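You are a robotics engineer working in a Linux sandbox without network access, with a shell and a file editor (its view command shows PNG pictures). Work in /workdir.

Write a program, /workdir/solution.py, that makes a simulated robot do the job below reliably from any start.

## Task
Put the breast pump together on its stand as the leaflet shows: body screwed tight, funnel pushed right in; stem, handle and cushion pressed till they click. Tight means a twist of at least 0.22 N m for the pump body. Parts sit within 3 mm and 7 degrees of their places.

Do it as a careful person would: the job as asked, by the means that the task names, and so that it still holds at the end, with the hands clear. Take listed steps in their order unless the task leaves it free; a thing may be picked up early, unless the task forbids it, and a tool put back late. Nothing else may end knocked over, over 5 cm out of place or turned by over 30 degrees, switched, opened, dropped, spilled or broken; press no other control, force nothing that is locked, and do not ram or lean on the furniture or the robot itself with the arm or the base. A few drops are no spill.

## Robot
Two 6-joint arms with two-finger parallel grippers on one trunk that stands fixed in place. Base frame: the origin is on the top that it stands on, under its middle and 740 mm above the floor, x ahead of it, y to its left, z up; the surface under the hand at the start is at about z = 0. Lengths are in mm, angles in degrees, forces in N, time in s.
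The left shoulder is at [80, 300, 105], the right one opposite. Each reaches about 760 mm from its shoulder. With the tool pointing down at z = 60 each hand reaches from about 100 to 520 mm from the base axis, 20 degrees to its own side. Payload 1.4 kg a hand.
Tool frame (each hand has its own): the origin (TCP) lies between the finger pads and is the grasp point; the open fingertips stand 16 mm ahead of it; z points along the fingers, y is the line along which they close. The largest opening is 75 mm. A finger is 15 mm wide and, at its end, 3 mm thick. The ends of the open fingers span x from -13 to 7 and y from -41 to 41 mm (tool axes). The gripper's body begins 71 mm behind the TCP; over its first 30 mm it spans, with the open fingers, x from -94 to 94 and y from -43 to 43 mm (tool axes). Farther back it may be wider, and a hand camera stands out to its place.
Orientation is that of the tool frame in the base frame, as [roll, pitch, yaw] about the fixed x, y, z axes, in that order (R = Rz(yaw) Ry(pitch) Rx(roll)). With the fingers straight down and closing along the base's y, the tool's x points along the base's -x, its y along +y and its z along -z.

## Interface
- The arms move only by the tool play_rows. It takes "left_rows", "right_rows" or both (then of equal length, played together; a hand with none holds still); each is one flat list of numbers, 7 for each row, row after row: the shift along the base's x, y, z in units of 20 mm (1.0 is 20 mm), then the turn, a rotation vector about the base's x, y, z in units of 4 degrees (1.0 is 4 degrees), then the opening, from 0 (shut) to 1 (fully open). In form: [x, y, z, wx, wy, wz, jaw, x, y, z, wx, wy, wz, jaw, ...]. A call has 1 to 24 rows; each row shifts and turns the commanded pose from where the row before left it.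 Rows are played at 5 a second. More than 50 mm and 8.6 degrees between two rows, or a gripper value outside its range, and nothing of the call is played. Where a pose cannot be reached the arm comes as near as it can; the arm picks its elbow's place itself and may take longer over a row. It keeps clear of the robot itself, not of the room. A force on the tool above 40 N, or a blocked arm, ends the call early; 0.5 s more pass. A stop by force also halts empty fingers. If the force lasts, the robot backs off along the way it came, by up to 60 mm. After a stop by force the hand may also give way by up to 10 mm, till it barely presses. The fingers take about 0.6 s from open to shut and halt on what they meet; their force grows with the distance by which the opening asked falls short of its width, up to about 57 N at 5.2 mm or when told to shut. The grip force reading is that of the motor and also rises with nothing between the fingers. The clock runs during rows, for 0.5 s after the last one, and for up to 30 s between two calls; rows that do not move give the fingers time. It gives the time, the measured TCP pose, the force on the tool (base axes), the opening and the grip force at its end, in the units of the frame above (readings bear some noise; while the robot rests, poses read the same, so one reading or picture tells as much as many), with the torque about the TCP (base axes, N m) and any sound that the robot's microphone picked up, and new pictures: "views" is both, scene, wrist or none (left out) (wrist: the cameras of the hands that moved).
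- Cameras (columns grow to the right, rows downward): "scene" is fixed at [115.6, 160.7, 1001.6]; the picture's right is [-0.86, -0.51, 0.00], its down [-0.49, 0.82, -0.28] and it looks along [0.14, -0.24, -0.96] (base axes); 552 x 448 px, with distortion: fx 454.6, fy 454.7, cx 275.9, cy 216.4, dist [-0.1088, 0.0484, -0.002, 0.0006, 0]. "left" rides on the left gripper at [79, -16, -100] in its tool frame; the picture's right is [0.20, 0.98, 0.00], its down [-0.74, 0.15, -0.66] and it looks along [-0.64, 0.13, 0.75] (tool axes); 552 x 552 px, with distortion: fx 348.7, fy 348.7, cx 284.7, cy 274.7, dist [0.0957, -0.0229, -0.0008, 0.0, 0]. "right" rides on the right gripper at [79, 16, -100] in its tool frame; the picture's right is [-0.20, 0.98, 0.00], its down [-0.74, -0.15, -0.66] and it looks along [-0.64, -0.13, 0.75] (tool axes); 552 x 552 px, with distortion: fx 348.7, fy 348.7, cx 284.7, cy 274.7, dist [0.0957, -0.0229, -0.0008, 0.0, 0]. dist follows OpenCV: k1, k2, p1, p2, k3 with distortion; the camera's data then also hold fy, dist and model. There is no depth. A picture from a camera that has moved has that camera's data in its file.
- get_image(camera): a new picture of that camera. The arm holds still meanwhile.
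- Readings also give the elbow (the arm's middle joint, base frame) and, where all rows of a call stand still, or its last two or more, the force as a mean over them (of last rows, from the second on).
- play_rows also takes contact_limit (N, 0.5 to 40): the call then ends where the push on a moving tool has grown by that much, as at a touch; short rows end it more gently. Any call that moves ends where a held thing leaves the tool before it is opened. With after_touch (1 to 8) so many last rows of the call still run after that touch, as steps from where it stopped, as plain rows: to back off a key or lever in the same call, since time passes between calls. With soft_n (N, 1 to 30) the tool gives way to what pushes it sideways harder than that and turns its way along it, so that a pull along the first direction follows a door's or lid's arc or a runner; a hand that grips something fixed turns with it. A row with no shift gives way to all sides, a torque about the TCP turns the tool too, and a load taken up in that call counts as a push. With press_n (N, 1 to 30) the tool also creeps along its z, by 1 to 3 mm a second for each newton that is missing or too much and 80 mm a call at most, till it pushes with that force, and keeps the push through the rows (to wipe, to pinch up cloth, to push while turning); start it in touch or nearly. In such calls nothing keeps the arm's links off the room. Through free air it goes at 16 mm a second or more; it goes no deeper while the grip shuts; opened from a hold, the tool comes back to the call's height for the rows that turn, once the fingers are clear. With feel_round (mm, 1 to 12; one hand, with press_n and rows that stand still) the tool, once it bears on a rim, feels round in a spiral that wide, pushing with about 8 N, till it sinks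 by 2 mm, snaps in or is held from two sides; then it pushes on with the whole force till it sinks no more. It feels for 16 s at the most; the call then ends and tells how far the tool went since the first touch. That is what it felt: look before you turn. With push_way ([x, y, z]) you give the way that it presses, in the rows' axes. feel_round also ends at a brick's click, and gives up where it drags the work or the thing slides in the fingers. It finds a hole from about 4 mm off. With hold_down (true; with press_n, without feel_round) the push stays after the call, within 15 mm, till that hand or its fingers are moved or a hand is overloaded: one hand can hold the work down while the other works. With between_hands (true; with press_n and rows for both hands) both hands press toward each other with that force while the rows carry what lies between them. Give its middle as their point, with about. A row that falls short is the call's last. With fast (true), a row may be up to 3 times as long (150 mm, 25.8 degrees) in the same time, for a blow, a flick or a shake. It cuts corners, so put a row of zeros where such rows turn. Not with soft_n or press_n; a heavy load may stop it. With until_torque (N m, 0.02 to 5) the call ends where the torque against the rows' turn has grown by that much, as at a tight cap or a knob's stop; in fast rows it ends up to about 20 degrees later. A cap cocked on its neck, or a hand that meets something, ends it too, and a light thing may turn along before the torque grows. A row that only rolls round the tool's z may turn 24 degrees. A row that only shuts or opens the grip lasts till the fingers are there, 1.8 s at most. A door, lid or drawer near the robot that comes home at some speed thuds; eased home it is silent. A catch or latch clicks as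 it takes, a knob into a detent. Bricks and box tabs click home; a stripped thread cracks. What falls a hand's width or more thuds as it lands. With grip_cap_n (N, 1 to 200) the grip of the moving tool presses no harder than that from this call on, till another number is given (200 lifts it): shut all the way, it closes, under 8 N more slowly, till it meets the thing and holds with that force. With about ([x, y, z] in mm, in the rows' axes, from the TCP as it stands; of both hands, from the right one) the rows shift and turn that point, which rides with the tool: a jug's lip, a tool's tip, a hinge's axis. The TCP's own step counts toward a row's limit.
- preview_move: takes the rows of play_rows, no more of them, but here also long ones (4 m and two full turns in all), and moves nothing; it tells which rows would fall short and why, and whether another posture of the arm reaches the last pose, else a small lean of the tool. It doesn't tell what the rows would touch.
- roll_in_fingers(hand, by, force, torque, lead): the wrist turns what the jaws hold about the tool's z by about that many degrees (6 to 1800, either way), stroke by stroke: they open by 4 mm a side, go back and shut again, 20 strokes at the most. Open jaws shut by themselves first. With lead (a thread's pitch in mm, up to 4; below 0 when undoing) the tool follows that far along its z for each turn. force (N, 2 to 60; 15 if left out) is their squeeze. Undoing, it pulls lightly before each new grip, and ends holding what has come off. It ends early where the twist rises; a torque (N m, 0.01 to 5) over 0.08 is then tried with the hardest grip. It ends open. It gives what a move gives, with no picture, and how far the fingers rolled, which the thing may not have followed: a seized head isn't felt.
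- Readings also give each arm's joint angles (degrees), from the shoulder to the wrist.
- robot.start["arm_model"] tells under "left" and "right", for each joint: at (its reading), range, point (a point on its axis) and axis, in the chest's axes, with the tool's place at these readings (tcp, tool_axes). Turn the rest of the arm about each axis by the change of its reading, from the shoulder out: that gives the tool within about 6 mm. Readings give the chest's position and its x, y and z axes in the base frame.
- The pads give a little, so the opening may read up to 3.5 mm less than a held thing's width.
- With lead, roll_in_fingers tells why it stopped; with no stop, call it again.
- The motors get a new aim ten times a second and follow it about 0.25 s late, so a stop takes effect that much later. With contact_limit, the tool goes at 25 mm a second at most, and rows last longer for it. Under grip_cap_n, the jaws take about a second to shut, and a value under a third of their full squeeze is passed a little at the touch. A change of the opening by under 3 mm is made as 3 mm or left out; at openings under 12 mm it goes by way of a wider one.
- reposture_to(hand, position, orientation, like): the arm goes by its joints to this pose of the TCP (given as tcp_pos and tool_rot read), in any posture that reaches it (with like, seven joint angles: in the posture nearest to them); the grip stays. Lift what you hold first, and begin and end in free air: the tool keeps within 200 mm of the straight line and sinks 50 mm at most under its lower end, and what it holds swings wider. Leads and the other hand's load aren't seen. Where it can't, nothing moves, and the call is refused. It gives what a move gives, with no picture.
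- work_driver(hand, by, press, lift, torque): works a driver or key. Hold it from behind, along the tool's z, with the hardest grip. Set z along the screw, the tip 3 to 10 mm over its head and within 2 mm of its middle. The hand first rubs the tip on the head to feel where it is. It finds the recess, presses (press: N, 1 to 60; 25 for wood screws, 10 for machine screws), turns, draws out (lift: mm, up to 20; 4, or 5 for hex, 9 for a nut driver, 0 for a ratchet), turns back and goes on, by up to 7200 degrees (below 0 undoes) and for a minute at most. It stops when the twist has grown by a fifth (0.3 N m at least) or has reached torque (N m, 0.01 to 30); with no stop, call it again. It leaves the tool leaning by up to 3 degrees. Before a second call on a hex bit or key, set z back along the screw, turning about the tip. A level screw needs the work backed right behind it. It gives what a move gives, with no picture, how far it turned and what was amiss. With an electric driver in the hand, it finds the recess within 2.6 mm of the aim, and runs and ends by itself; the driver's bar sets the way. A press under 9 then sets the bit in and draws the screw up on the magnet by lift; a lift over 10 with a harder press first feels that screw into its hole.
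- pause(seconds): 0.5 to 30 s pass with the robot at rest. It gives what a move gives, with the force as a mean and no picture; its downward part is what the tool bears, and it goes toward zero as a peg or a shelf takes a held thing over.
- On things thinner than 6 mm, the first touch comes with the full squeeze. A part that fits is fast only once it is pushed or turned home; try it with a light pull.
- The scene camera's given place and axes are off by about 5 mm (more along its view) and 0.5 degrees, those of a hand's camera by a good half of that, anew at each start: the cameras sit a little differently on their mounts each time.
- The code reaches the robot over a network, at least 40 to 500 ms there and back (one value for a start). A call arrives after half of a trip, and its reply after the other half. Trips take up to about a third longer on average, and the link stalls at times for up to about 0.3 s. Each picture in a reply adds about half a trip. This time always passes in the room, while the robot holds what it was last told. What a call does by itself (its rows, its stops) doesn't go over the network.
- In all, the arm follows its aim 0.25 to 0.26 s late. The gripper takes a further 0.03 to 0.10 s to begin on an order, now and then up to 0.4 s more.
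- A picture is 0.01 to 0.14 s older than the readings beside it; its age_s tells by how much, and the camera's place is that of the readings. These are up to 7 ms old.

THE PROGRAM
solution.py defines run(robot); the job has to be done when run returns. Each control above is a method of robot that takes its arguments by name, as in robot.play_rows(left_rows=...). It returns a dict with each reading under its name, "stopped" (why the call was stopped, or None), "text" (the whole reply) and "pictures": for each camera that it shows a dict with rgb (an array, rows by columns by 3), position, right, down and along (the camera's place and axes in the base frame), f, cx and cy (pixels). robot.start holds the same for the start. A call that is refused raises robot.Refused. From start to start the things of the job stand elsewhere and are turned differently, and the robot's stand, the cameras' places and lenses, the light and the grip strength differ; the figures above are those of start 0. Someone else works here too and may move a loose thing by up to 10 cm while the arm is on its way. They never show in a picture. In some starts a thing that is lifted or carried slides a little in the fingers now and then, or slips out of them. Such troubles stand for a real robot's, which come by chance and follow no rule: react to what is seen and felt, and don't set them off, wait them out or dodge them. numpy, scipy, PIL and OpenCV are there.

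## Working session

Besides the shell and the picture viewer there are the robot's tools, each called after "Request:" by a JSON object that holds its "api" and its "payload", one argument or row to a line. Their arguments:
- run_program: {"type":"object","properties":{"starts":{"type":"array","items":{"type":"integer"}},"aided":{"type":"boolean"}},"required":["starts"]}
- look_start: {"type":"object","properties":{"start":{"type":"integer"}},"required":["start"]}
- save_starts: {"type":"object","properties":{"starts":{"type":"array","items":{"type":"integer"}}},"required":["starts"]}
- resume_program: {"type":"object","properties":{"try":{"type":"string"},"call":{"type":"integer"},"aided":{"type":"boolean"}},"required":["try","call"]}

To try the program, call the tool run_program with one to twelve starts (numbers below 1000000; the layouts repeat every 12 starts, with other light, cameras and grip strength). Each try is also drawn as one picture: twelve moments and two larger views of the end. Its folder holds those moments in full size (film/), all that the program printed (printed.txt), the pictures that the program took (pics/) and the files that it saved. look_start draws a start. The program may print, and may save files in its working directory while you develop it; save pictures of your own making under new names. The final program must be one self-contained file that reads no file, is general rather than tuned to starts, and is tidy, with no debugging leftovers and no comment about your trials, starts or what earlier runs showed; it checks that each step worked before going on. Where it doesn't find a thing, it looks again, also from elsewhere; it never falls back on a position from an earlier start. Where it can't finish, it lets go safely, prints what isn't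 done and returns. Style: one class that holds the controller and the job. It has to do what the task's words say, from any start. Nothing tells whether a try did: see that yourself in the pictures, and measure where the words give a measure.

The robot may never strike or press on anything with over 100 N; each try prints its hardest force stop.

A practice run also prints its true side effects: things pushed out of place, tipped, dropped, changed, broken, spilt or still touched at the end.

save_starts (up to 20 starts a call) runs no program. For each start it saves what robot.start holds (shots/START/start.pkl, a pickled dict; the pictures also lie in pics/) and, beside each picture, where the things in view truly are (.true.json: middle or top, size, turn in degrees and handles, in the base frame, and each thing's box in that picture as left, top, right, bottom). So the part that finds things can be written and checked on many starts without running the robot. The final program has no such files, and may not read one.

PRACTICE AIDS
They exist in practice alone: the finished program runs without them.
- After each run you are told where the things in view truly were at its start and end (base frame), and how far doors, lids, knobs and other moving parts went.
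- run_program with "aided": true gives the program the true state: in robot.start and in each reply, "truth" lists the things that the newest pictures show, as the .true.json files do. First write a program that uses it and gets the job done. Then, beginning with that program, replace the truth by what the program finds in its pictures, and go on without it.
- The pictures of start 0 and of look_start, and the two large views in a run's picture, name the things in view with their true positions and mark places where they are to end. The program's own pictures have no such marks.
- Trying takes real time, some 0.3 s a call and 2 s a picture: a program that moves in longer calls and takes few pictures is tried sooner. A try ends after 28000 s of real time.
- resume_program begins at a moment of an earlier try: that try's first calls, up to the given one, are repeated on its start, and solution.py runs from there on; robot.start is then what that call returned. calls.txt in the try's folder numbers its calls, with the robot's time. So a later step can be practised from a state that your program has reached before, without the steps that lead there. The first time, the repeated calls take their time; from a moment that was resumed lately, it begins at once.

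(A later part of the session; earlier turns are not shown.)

```bash
cd /workdir; cat src/e_core.py
```

```text
# ---------------------------------------------------------------- the job

FIXED = union(lathe([(0, 0), (48, 0), (48, 80), (28, 110), (28, 700), (0, 700)], 8),
              *[moved(shape, shift(place * (1, 1, 0))) for place in SHOULDER.values()
                for shape in (box(-38, 38, 102, 0, 22), lathe([(0, 0), (45, 0), (45, 105), (0, 105)], 8))])
DRIFT = scatter((0.2, 0.2, 0.2, 0.5, 0.5, 0.5))
ROOM = 12.0
PAD_GIVE = 0.8
UNSEEN_HEIGHT = 115.0
BLOCKING_FORCE = 15.0


class Trouble(Exception):
    """A step did not go as planned."""


class PumpJob:
    """Keeps the estimate of the scene, moves the arms and works through the leaflet's steps."""

    def __init__(self, robot):
        self.robot = robot
        self.random = np.random.default_rng(0)
        self.nodes, self.arms, self.heard = {}, {}, ''
        self.seated, self.clicked, self.screwed, self.holder = [], set(), 0.0, None
        self.met, self.ruled_out, self.shunned = set(), [], []
        self.cov = np.diag(np.tile([0.6, 0.6, 0.6, 3, 3, 3, 15, 15, 15], 2) ** 2)
        for k, hand in enumerate(SIDE):
            arm = self.arms[hand] = Record(at=slice(9 * k, 9 * k + 9), error=np.zeros(9), trim=np.zeros(6), opening=FULL_GAP,
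                                           held=None)
            self.read_arm(hand, robot.start)
            arm.aim = arm.q
            self.put(hand, None, EYE, DRIFT)
            self.put(hand + ' camera', hand, camera_mount(hand), scatter((0.25, 0.25, 0.25, 3, 3, 3)))
        scene = robot.start['pictures']['scene']
        turned = Rotation.from_matrix(np.array([scene['right'], scene['down'], scene['along']]).T).as_rotvec(degrees=True)
        self.put('scene camera', None, to_pose(np.r_[turned, scene['position']]), scatter((0.5, 0.5, 0.5, 5, 5, 10)))
        for name in SHAPES:
            self.put(name, None, EYE, ON_TRAY)
            self.nodes[name].known = False
        for tray, load in TRAYS.items():
            for name, spot in load.items():
                self.put(name, tray, shift(spot), ON_TRAY)
        for hand, arm in self.arms.items():
            self.observe(hand, None, chain(hand, arm.q)[-1], np.diag([0, 0, 0, 1, 1, 1]) / 4.0 ** 2)

    # ------------------------------------------------------------ the estimate
    # Each hand, camera and thing is a node with a pose in its parent's frame. The filter's state holds
    # the errors of these poses and, for each arm, the errors of its joint readings and of its base.

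    def put(self, name, parent, local, spread):
        """Starts a node anew, with nothing known of it but this pose and covariance."""
        if name not in self.nodes:
            self.nodes[name] = Record(at=slice(len(self.cov), len(self.cov) + 6))
            self.cov = np.pad(self.cov, (0, 6))
        node = self.nodes[name]
        node.parent, node.local, node.known = parent, local, True
        self.cov[node.at] = self.cov[:, node.at] = 0
        self.cov[node.at, node.at] = spread

    def loosen(self, name, spread):
        at = self.nodes[name].at
        self.cov[at, at] += spread

    def things(self):
        return [name for name in SHAPES if all(self.nodes[n].known for n in self.lineage(name))]

    def frames(self, hand, q):
        error = self.arms[hand].error
        return shift(error[6:]) @ chain(hand, q + error[:6])

    def solve(self, hand, T):
        """The joint readings at which the tool truly has these poses."""
        error = self.arms[hand].error
        return joint_angles(hand, shift(-error[6:]) @ T @ inv(self.nodes[hand].local)) - error[:6]

    def locate(self, name):
        """A node's pose in the base frame, and how that turns and shifts with the filter's state."""
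        if name is None:
            return EYE, np.zeros((6, len(self.cov)))
        node = self.nodes[name]
        T, J = self.locate(node.parent)
        if name in SIDE:
            arm = self.arms[name]
            links = self.frames(name, arm.q)
            T, J[:, arm.at] = links[-1], np.c_[joint_axes(name, links), np.eye(6)[:, 3:]]
        T = T @ node.local
        J[:, node.at] = adjoint(T)
        return T, J

    def where(self, name):
        return self.locate(name)[0]

    def relative(self, name, reference):
        (T, J), (base, J_base) = self.locate(name), self.locate(reference)
        return inv(base) @ T, adjoint(inv(T)) @ (J - J_base)

    def observe(self, name, reference, seen, information):
        """Takes in that a node was seen at this pose in the frame of another."""
        T, J = self.relative(name, reference)
        gain = self.cov @ J.T @ np.linalg.solve(np.eye(6) + information @ J @ self.cov @ J.T, information)
        change = gain @ to_vector(inv(T) @ seen)
        self.cov -= gain @ (J @ self.cov)
        self.cov = (self.cov + self.cov.T) / 2
        for arm in self.arms.values():
            arm.error = arm.error + change[arm.at]
        for node in self.nodes.values():
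            node.local = node.local @ to_pose(change[node.at])

    def attach(self, name, parent):
        """From now on the node moves with this parent."""
        node, A = self.nodes[name], np.eye(len(self.cov))
        node.local, A[node.at] = self.relative(name, parent)
        node.parent, self.cov = parent, A @ self.cov @ A.T

    def lineage(self, name):
        return [] if name is None else [name] + self.lineage(self.nodes[name].parent)

    def riding_on(self, name):
        return [thing for thing in self.things() if name in self.lineage(thing)]

    # ------------------------------------------------------------ the arms

    def read_arm(self, hand, reply):
        arm = self.arms[hand]
        turned = Rotation.from_euler('xyz', reply[hand + '_tool_rot'], degrees=True).as_rotvec(degrees=True)
        arm.q = joint_angles(hand, to_pose(np.r_[turned, reply[hand + '_tcp_pos']]))
        arm.gap, arm.force = reply[hand + '_finger_gap'], np.array(reply[hand + '_ft_force'])
        arm.torque = np.array(reply[hand + '_wrist_torque'])

    def call(self, control, **arguments):
        reply = getattr(self.robot, control)(**arguments)
        self.heard += str(reply.get('heard', ''))
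        for hand, arm in self.arms.items() if control != 'get_image' else ():
            before = arm.q
            self.read_arm(hand, reply)
            node, kept = self.nodes[hand], np.exp(-np.abs(arm.q - before).max() / 50)
            node.local = to_pose(kept * to_vector(node.local))
            self.cov[node.at] *= kept
            self.cov[:, node.at] *= kept
            self.loosen(hand, (1 - kept ** 2) * DRIFT)
        return reply

    def play(self, paths, **options):
        """Plays a list of joint angles for each given hand, then a row at rest; tells whether they ran through."""
        ways, rows = {}, {}
        for hand, path in paths.items():
            q = [self.arms[hand].aim, *np.clip(path, JOINT_LOW, JOINT_HIGH)]
            ways[hand] = np.concatenate([q[:1]] + [self.joint_steps(hand, a, b, 40, 7.5) for a, b in zip(q, q[1:])])
        count = max(len(q) for q in ways.values())
        for hand, q in ways.items():
            arm, T = self.arms[hand], chain(hand, q[np.minimum(np.arange(count + 1), len(q) - 1)])[:, -1]
            rows[hand] = np.c_[np.diff(T[:, :3, 3], axis=0) / 20, to_vector(T[1:] @ inv(T[:-1]))[:, :3] / 4,
                               np.full(count, arm.opening / FULL_GAP)]
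            arm.aim = q[-1]
        for k in range(0, count, 24):
            reply = self.call('play_rows', **{hand + '_rows': r[k:k + 24].ravel().tolist() for hand, r in rows.items()}, **options)
            if reply['stopped'] or any('out of reach' in key for key in reply):
                for hand in paths:
                    self.arms[hand].aim = self.arms[hand].q
                slip = re.search(r'row (\d+).*held thing left', str(reply['stopped']))
                if slip:
                    # A soft part that gives in the grip is reported in the same way as one that is lost.
                    for hand in paths:
                        self.check_held(hand)
                    return self.play({hand: q[min(k + int(slip[1]), len(q) - 1):] for hand, q in ways.items()}, **options)
                for hand in paths:
                    self.arms[hand].trim = np.zeros(6)
                return False
        return True

    def check_held(self, hand):
        arm = self.arms[hand]
        if arm.held and arm.gap < 0.35 * arm.width:
            self.lose(arm.held)

    def lose(self, name):
        """Gives up the place of a part that has got away."""
        for arm in self.arms.values():
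            arm.held = None if arm.held == name else arm.held
        self.attach(name, None)
        self.nodes[name].known = False
        self.met.add(name)
        raise Trouble(f'the {name} has got away')

    def joint_steps(self, hand, a, b, step, angle):
        """Joint angles from a, which is left out, to b, so close that the tool moves by no more than step and angle."""
        T = chain(hand, np.linspace(a, b, 9))[:, -1]
        x = to_vector(inv(T[:-1]) @ T[1:])
        n = int(np.ceil(8 * max(norm(x[:, 3:], axis=1).max() / step, norm(x[:, :3], axis=1).max() / angle, 0.1)))
        return np.linspace(a, b, n + 1)[1:]

    def follow(self, hand, poses, **options):
        """Takes the tool through these true poses."""
        arm, q = self.arms[hand], self.solve(hand, np.array(poses))
        if leeway(q).min() < -8:
            raise Trouble(f'the {hand} arm cannot reach that far')
        return self.play({hand: q + arm.trim}, **options)

    def move(self, hand, T, step=12.0, **options):
        return self.follow(hand, between(self.where(hand), T, step, step / 2.5), **options)

    def settle(self, hand, T, tolerance=0.5):
        """Makes up for the joints' give and friction until the tool is at T."""
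        arm = self.arms[hand]
        for allowed in np.linspace(tolerance, tolerance + 0.8, 7):
            miss = to_vector(inv(self.where(hand)) @ T)
            if norm(miss[3:]) < allowed and norm(miss[:3]) < 1.5 * allowed:
                return
            if norm(miss[3:]) > 2.5 and norm(arm.force) > BLOCKING_FORCE:
                self.shunned.append(T)
                raise Trouble(f'the {hand} hand has met something')
            arm.trim = np.clip(0.4 * arm.trim + 0.6 * (arm.aim - arm.q), -2, 2)
            self.follow(hand, [T])

    def set_opening(self, hand, opening, **options):
        self.arms[hand].opening = opening
        self.play({hand: [self.arms[hand].aim] * 3}, **options)

    # ------------------------------------------------------------ keeping clear

    def balls(self, hand, q, gap):
        """Centres, for each set of joint angles, and radii of the balls that fill an arm."""
        links = self.frames(hand, q)
        groups = [(links[..., k, :, :], np.array(balls, float)) for k, balls in LINK_BALLS.items()]
        groups.append((links[..., 6, :, :] @ self.nodes[hand].local, hand_balls(hand, gap)))
        return np.concatenate([apply(T, balls[:, :3]) for T, balls in groups], -2), np.concatenate([b[:, 3] for _, b in groups])

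    def solids(self, names, view_from=EYE):
        poses = {name: view_from @ self.where(name) for name in names}
        return [(poses[name] @ frame, solid) for name in names for frame, solid in SHAPES[name].solids]

    def clearance(self, hand, q, gap=None, ignore=(), laden=False, alone=False):
        """The least room round an arm at each set of joint angles; laden counts what it holds, alone leaves out the other arm."""
        arm, other = self.arms[hand], self.arms[OTHER[hand]]
        centres, radii = self.balls(hand, q, arm.gap if gap is None else gap)
        own = norm(centres[:, :6] - centres[:, -4, None], axis=2).min(1) - radii[0] - radii[-4]
        carried = self.riding_on(hand)
        if laden and carried:
            load = np.concatenate([apply(self.relative(name, hand)[0], SKINS[name]) for name in carried])
            centres = np.concatenate([centres, apply(self.frames(hand, q)[:, -1] @ self.nodes[hand].local, load)], 1)
            radii = np.r_[radii, np.ones(len(load))]
        centres, radii = centres[:, 2:], radii[2:]
        points = centres.reshape(-1, 3)
        obstacles = self.solids([name for name in self.things() if name not in carried and name not in ignore])
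        unmapped = UNSEEN_HEIGHT * any(not self.nodes[tray].known for tray in TRAYS)
        room = np.minimum(distance(obstacles + FIXED.solids, points), points[:, 2] - unmapped)
        if not alone:
            theirs, sizes = self.balls(OTHER[hand], other.q, other.gap)
            coarse = (sizes > 10) | (np.arange(len(sizes)) % 5 == 0)
            near = np.flatnonzero((np.abs(points - theirs.mean(0)) < np.abs(theirs - theirs.mean(0)).max(0) + 110).all(1))
            room[near] = np.minimum(room[near], (cdist(points[near], theirs[coarse]) - sizes[coarse] - 10).min(1))
        return np.minimum(own, (room.reshape(len(q), -1) - radii).min(1))

    def route(self, hand, goal):
        """Joint angles to pass through on a free way to the goal."""
        start = self.arms[hand].q
        ends = np.array([start, goal])
        tight, tips = self.clearance(hand, ends, laden=True) - 1, chain(hand, ends)[:, -1, :3, 3]

        def free(*corners):
            for a, b in zip(corners, corners[1:]):
                q = self.joint_steps(hand, a, b, 10, 4)
                wanted = (tight + 0.1 * cdist(chain(hand, q)[:, -1, :3, 3], tips)).min(1).clip(max=ROOM)
                if (leeway(q) < min(leeway(ends).min(), 2)).any() or (self.clearance(hand, q, laden=True) < wanted).any():
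                    return False
            return True

        def shortened(way):
            for k in range(len(way) - 2, 0, -1):
                if free(way[k - 1], way[k + 1]):
                    del way[k]
            return way[1:]

        if free(start, goal):
            return [goal]
        trees = [[start]], [[goal]]
        for attempt in range(400):
            ours, theirs = trees[attempt % 2], trees[1 - attempt % 2]
            way = ours[0 if attempt < 8 else self.random.integers(len(ours))]
            if attempt < 8:
                q = way[-1] + np.array([0, -1, 0, 0.3, 0, 0]) * 7 * (1 + attempt // 2)
            else:
                q = way[-1] + self.random.normal(size=(6, 6)) * self.random.uniform(4, 30)
                q = np.clip(q, JOINT_LOW + 4, JOINT_HIGH - 4)
                q = q[self.clearance(hand, q, laden=True).argmax()]
            q = np.clip(q, JOINT_LOW + 4, JOINT_HIGH - 4)
            if free(way[-1], q):
                ours.append(way + [q])
                for rest in sorted(theirs, key=lambda w: norm(w[-1] - q))[:2]:
                    if free(q, rest[-1]):
                        return shortened((ours[-1] + rest[::-1])[::1 - attempt % 2 * 2])
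        raise Trouble(f'no free way for the {hand} arm')

    def travel(self, hand, T):
        """Takes the tool to T on a way that keeps clear of everything known."""
        arm, goal = self.arms[hand], self.solve(hand, T)
        if leeway(goal) < -1:
            raise Trouble(f'the {hand} arm cannot reach that far')
        corners, path = [arm.aim] + self.route(hand, goal), []
        for a, b in zip(corners, corners[1:]):
            path += [*self.joint_steps(hand, a, b, 30, 7), b]
        arm.trim = np.zeros(6)
        if not self.play({hand: path}):
            raise Trouble(f'the {hand} arm was stopped on its way')

    def rest(self, hand, clear_of=None):
        """Folds an arm up, turned aside where the other hand has to work near it."""
        poses = shift(SHOULDER[hand]) @ rz(SIDE[hand] * np.array([15, 50, 85])) @ shift((177, 0, 125)) @ aimed(0, 25)
        T = poses[0 if clear_of is None else norm((poses[:, :3, 3] - clear_of)[:, :2], axis=1).clip(max=230).argmax()]
        if np.abs(self.arms[hand].q - self.solve(hand, T)).max() > 5:
            self.travel(hand, T)

    # ------------------------------------------------------------ measuring

    def picture(self, camera):
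        view = make_view(self.call('get_image', camera=camera)['pictures'][camera])
        view.camera = camera + ' camera'
        return view

    def cover(self, view, name):
        """What may hide a thing, in the camera's frame."""
        W = inv(self.where(view.camera))
        balls = [self.balls(hand, arm.q, arm.gap) for hand, arm in self.arms.items()]
        balls = np.concatenate([np.c_[apply(W, centres), radii + 0.8] for centres, radii in balls])
        return Record(balls=balls[(balls[:, 2] > 0) & (norm(balls[:, :3], axis=1) > balls[:, 3] + 15)],
                      solids=self.solids([thing for thing in self.things() if thing != name], W))

    def calibrate_mount(self, hand, picture):
        """Finds how a hand's camera sits from where the fingers show in its picture."""
        view, shape, bare = make_view(picture), jaws(self.arms[hand].gap), Record(balls=np.zeros((0, 4)), solids=[])
        C, J = self.relative(hand, hand + ' camera')
        fits = [refine(view, shape, C @ shift(offset), C, J @ self.cov @ J.T, bare, (14, 10, 8, 6, 4, 3, 2, 1.5))
                for offset in np.r_[np.zeros((1, 3)), 4 * np.eye(3), -4 * np.eye(3)]]
        fit = max(fits, key=lambda f: f.quality)
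        if fit.quality > 0.4:
            self.observe(hand, hand + ' camera', fit.pose, softened(fit.information, scatter((0.1, 0.1, 0.1, 0.3, 0.3, 0.3))))

    def shape(self, name):
        """A thing's shape as it is now: a soft part is squashed between the fingers."""
        for hand, arm in self.arms.items():
            if arm.held == name and PARTS[name].squeeze < 200:
                across, S = self.relative(hand, name)[0][:3, 1], EYE.copy()
                S[:3, :3] -= np.outer(across, across) * np.clip(1 - (arm.gap + PAD_GIVE) / arm.width, 0, 0.5)
                return moved(SHAPES[name], S)
        return SHAPES[name]

    def fit(self, view, name):
        """The best fit of a thing near where it is expected, or None where too little of it would show."""
        shape, cover = self.shape(name), self.cover(view, name)
        C, J = self.relative(name, view.camera)
        spread = J @ self.cov @ J.T
        line = outline(view, shape, C, cover, step=4)
        if line.shown < 0.3 or line.weight.sum() < 8:
            return None
        motion = edge_motion(view, line, C)
        blur = np.sqrt(np.percentile((motion @ spread * motion).sum(1), 90))
        poses = [C] + [T for _, T in (slide(view, shape, C, 3 * blur + 3, cover) if blur > 1.5 else ())]
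        for variance, axis in zip(*map(np.transpose, np.linalg.eigh(spread[:2, :2]))):
            if variance > 7 ** 2:
                poses += [C @ to_pose(k * spread[:, :2] @ axis / np.sqrt(variance)) for k in (-2.6, -1.3, 1.3, 2.6)]
        firmness = np.linalg.inv(spread + scatter((0.5,) * 6))
        fits = [refine(view, shape, T, C, 4 * spread + scatter((1.5, 1.5, 1.5, 1, 1, 1)), cover) for T in poses]
        for fit in fits:
            miss = to_vector(inv(C) @ fit.pose)
            fit.surprise = miss @ firmness @ miss
        return max(fits, key=lambda f: f.quality * min(1, f.shown / line.shown + 0.2) - 0.002 * min(f.surprise, 50))

    def take_in(self, view, name, fit):
        sight = inv(fit.pose)[:3, 3] - SKINS[name].mean(0)
        noise = scatter((0.4, 0.4, 0.4, 0.25, 0.25, 0.25), shift(SKINS[name].mean(0)))
        noise[3:, 3:] += np.outer(sight, sight) * (0.2 / np.ptp(SKINS[name], axis=0).mean() + 0.008) ** 2
        self.observe(name, view.camera, fit.pose, softened(fit.information, noise / fit.shown))

    def unsettle(self, name):
        """Allows for a thing having been moved, having settled or having slid in the fingers."""
        parent = self.nodes[name].parent
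        if parent in SIDE:
            self.loosen(name, scatter((3, 10, 3, 4, 1, 4), self.relative(parent, name)[0]))
        elif name in self.seated:
            self.loosen(name, scatter((3, 3, 0, 0.5, 0.5, 0.5) if name in ('bottle', 'funnel') else (1, 1, 4, 0.5, 0.5, 1)))
        elif name in PARTS and parent == PARTS[name].on:
            self.loosen(name, scatter((6, 6, 4, 3, 3, 3)))
        elif name in SHAPES:
            T = self.where(name)
            self.loosen(name, scatter((1, 1, 8, 12, 12, 0.5), inv(T) @ shift(T[:3, 3])))

    def measure(self, view, name):
        """Updates a thing from a picture: True where it was seen, False where it is missing, None where it is hidden."""
        fit, before = self.fit(view, name), self.cov.copy()
        if fit is None:
            return None
        if fit.quality < SURE_FIT or fit.surprise > 25:
            lineage = [thing for thing in self.lineage(name) if thing in SHAPES]
            for things in filter(None, (lineage[:1], lineage[1:])):
                for thing in things:
                    self.unsettle(thing)
                wider = self.fit(view, name)
                if wider and wider.surprise < 25 and wider.quality > max(SURE_FIT, fit.quality + (0.1 if fit.surprise < 25 else -0.03)):
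                    fit = wider
                    break
            else:
                self.cov = before
        if fit.quality < GOOD_FIT:
            return False
        self.take_in(view, name, fit)
        return True

    def look(self, camera, *names):
        view = self.picture(camera)
        return [self.measure(view, name) for name in names]
```

```bash
cd /workdir; cat src/f_search.py
```

```text
    # ------------------------------------------------------------ finding things

    def bare(self, view, sought):
        """Which pixels show neither an arm nor another known thing that stands up from the table."""
        W, mask = inv(self.where(view.camera)), np.ones(view.image.shape[:2], np.uint8)
        balls = self.cover(view, None).balls
        for (x, y), ball in zip(project(view, balls[:, :3]), balls):
            if norm(ball[:2]) < 1.3 * ball[2]:
                cv2.circle(mask, (int(x), int(y)), int(view.focal[0] * ball[3] / ball[2]), 0, -1)
        for name in self.things():
            points = apply(W @ self.where(name), SKINS[name])
            if name not in (sought, *TRAYS) and points[:, 2].max() > 20:
                cv2.fillConvexPoly(mask, cv2.convexHull(project(view, points[points[:, 2] > 20]).astype(np.int32)), 0)
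        return mask.astype(np.float32)

    def merit(self, view, name, fit):
        """How well a fit explains the picture, by its edges and by the colour inside them."""
        if fit.shown < 0.35:
            return 0.0
        pixels, covered = silhouette(view, SHAPES[name], fit.pose, SKINS[name])
        load = self.solids([thing for thing in self.riding_on(name) if thing != name], fit.pose @ inv(self.where(name)))
        free = sample(view.bare, pixels) * ~hidden(load, np.zeros(3), 3000 * rays(view, pixels))
        match = sample(likeness(view, name), pixels)
        inside, outside = (match[k] @ free[k] / max(free[k].sum(), 1) for k in (covered, ~covered))
        return fit.quality * min(1, inside / 0.6) * min(1, 1.2 - outside * (name in TINTS)) * min(1, 0.6 + 0.5 * fit.shown)

    def try_pose(self, view, name, parent, local, spread):
        """Fits a thing that is supposed to be at this pose."""
        plan = self.imagined()
        plan.put(name, parent, local, spread)
        C, J = plan.relative(name, view.camera)
        reaches = (8, *REACHES) if np.ptp(SKINS[name]) > 200 else REACHES
        fit = refine(view, SHAPES[name], C, C, 4 * J @ plan.cov @ J.T + scatter((1,) * 6), plan.cover(view, name), reaches)
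        fit.merit, fit.guess = plan.merit(view, name, fit), (parent, local, spread)
        return fit

    def floor(self, point):
        """The tray under a point, if there is one, and the height of what a thing would rest on there."""
        for name in TRAYS:
            if name in self.things() and (np.abs(apply(inv(self.where(name)), point)[:2]) < (97, 107)).all():
                return name, TRAY_FLOOR
        return None, 0.0

    def guesses(self, view, name, attitude):
        """Poses at which a thing in this attitude may stand, by its colour and then by its outline."""
        camera, middle, found = self.where(view.camera), apply(attitude.pose, SKINS[name].mean(0)), []
        W, cover, radius = inv(camera), self.cover(view, name), 0.3 * np.sort(np.ptp(SKINS[name], axis=0))[1]
        places = (FAR_SIDE if name == 'leaflet' else TABLE) + UP * middle[2]
        for place in coloured_spots(view, name, W, places, radius):
            span = (radius + 10) * view.focal[0] / apply(W, place)[2]
            for T in shift(place) @ rz(attitude.yaws) @ shift(-middle) @ attitude.pose:
                for score, C in slide(view, SHAPES[name], W @ T, span, cover, depths=(1.0,), keep=1):
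                    ray = apply(camera @ C, SKINS[name].mean(0)) - camera[:3, 3]
                    spot = camera[:3, 3] + ray * (middle[2] - camera[2, 3]) / ray[2]
                    found.append((score, shift(spot - place + UP * (name in PARTS) * self.floor(spot)[1]) @ T))
        poses = []
        for _, T in sorted(found, key=lambda guess: -guess[0]):
            if len(poses) < 12 and sum(norm((T - other)[:3, 3]) < radius for other in poses) < 4:
                poses.append(T)
        return poses

    def turned_by_load(self, view, name, fit):
        """The fit of a tray, turned so that what belongs on it shows in its place; None if that isn't plain."""
        load, options = [part for part in PARTS if self.nodes[part].parent == name and self.nodes[part].known], []
        parent, local, spread = fit.guess
        for angle in range(0, 360, 90):
            turned = self.try_pose(view, name, parent, local @ rz(angle), spread)
            if turned.merit > 0.7 * fit.merit:
                plan = self.imagined()
                plan.accept(view, name, turned)
                merits = [plan.try_pose(view, part, name, self.nodes[part].local, ON_TRAY).merit for part in load]
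                same = name in self.met and angle_between((local @ rz(angle))[:3, 0], self.nodes[name].local[:3, 0]) < 45
                options.append((sum(max(merit - 0.3, 0) for merit in merits) + 0.5 * same * (turned.merit > 0.4), turned))
        options.sort(key=lambda option: -option[0])
        return options[0][1] if options and options[0][0] > 0.2 + sum(option[0] for option in options[1:2]) else None

    def accept(self, view, name, fit):
        self.put(name, *fit.guess)
        self.take_in(view, name, fit)
        tray = self.floor(self.where(name)[:3, 3])[0]
        if name in PARTS and tray:
            self.attach(name, tray)

    def candidates(self, view, name):
        """Lists of fits for a thing, the likelier ones first."""
        node = self.nodes[name]
        fits = [self.try_pose(view, name, node.parent, node.local, ON_TRAY)] if name in self.met else []
        yield [fit for fit in fits if fit.merit > 0.62]
        for attitudes in ATTITUDES[name]:
            for attitude in attitudes:
                for T in self.guesses(view, name, attitude):
                    T = T @ rz(heading(node.local[:3, 0]) * (name == 'stand'))
                    fits.append(self.try_pose(view, name, None, T, scatter(attitude.spread, inv(T) @ shift(T[:3, 3]))))
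                    fits[-1].merit *= attitude.odds
            yield fits
            fits = []

    def find(self, view, name):
        """The fit of a thing anywhere in a picture, but for the places that a closer look has ruled out; None if there is none."""
        white_balance(view, apply(inv(self.where(view.camera)), TABLE[np.abs(TABLE[:, 1]) < 450]))
        view.bare = self.bare(view, name)
        barred = [point for thing, point in self.ruled_out if thing == name and view.camera == 'scene camera']
        for fits in self.candidates(view, name):
            for fit in sorted(fits, key=lambda f: -f.merit):
                point = apply(self.where(view.camera) @ fit.pose, SKINS[name].mean(0))
                if fit.merit > LEAST_MERIT.get(name, 0.48) and all(norm(point - other) > 25 for other in barred):
                    barred.append(point)
                    fit = self.turned_by_load(view, name, fit) if name in TRAYS else fit
                    if fit:
                        return fit
        return None

    def examine(self, hand, name):
        """Takes a close look at a loose part; one that was found from afar may turn out to rest in another attitude."""
        if self.go_to_see(hand, self.middle(name), 200):
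            view = self.picture(hand)
            fit = self.find(view, name) if name in self.met else None
            if fit and norm(apply(self.where(view.camera) @ fit.pose, SKINS[name].mean(0)) - self.middle(name)) < 30:
                self.accept(view, name, fit)
            elif self.measure(view, name) is False:
                self.miss(name)

    def missing(self):
        return [name for name in ('leaflet', 'blue tray', 'grey tray', 'stand', *PARTS) if not self.nodes[name].known]

    def search(self, view):
        for name in ('stand', *TRAYS):
            if name in self.things():
                self.measure(view, name)
        for name in self.missing():
            fit = self.find(view, name) if all(self.nodes[thing].known for thing in self.lineage(name)[1:]) else None
            if fit:
                self.accept(view, name, fit)
                self.met.add(name)

    def survey(self):
        """Searches for what is missing from one place after another."""
        last_seen = [self.middle(name) * (1, 1, 0) for name in self.missing() if name in self.met]
        for point in [*last_seen[:2], *LOOKOUTS]:
            if not self.missing():
                break
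            for hand in sorted(SIDE, key=lambda h: norm(SHOULDER[h] - point) + 200 * bool(self.arms[h].held)):
                self.rest(OTHER[hand], point)
                if self.go_to_see(hand, point, 340):
                    for camera in (hand, 'scene'):
                        if self.missing():
                            self.search(self.picture(camera))
                    break
        lacking = [name for name in self.missing() if name != 'leaflet']
        if lacking:
            raise Trouble(f'the {lacking[0]} is nowhere to be seen')

    def miss(self, name):
        """Gives up the place of a thing that does not show there, and of what it stands on."""
        things = [thing for thing in self.lineage(name) if thing in SHAPES]
        self.ruled_out += [(name, self.middle(name))] * (name not in self.seated)
        self.met.update(things)
        for thing in things:
            self.nodes[thing].known = thing in self.seated
        raise Trouble(f'the {name} is not where it was')

    def glance(self):
        """Checks with the fixed camera that nothing big has been moved, and searches for whatever is missing."""
        view = self.picture('scene')
        for name in ('stand', *TRAYS):
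            fit = self.fit(view, name) if name in self.things() else None
            if fit and fit.shown > 0.5 and fit.quality < 0.33:
                self.nodes[name].known = False
        if set(self.missing()) - {'leaflet'}:
            self.search(view)
            self.survey()
```

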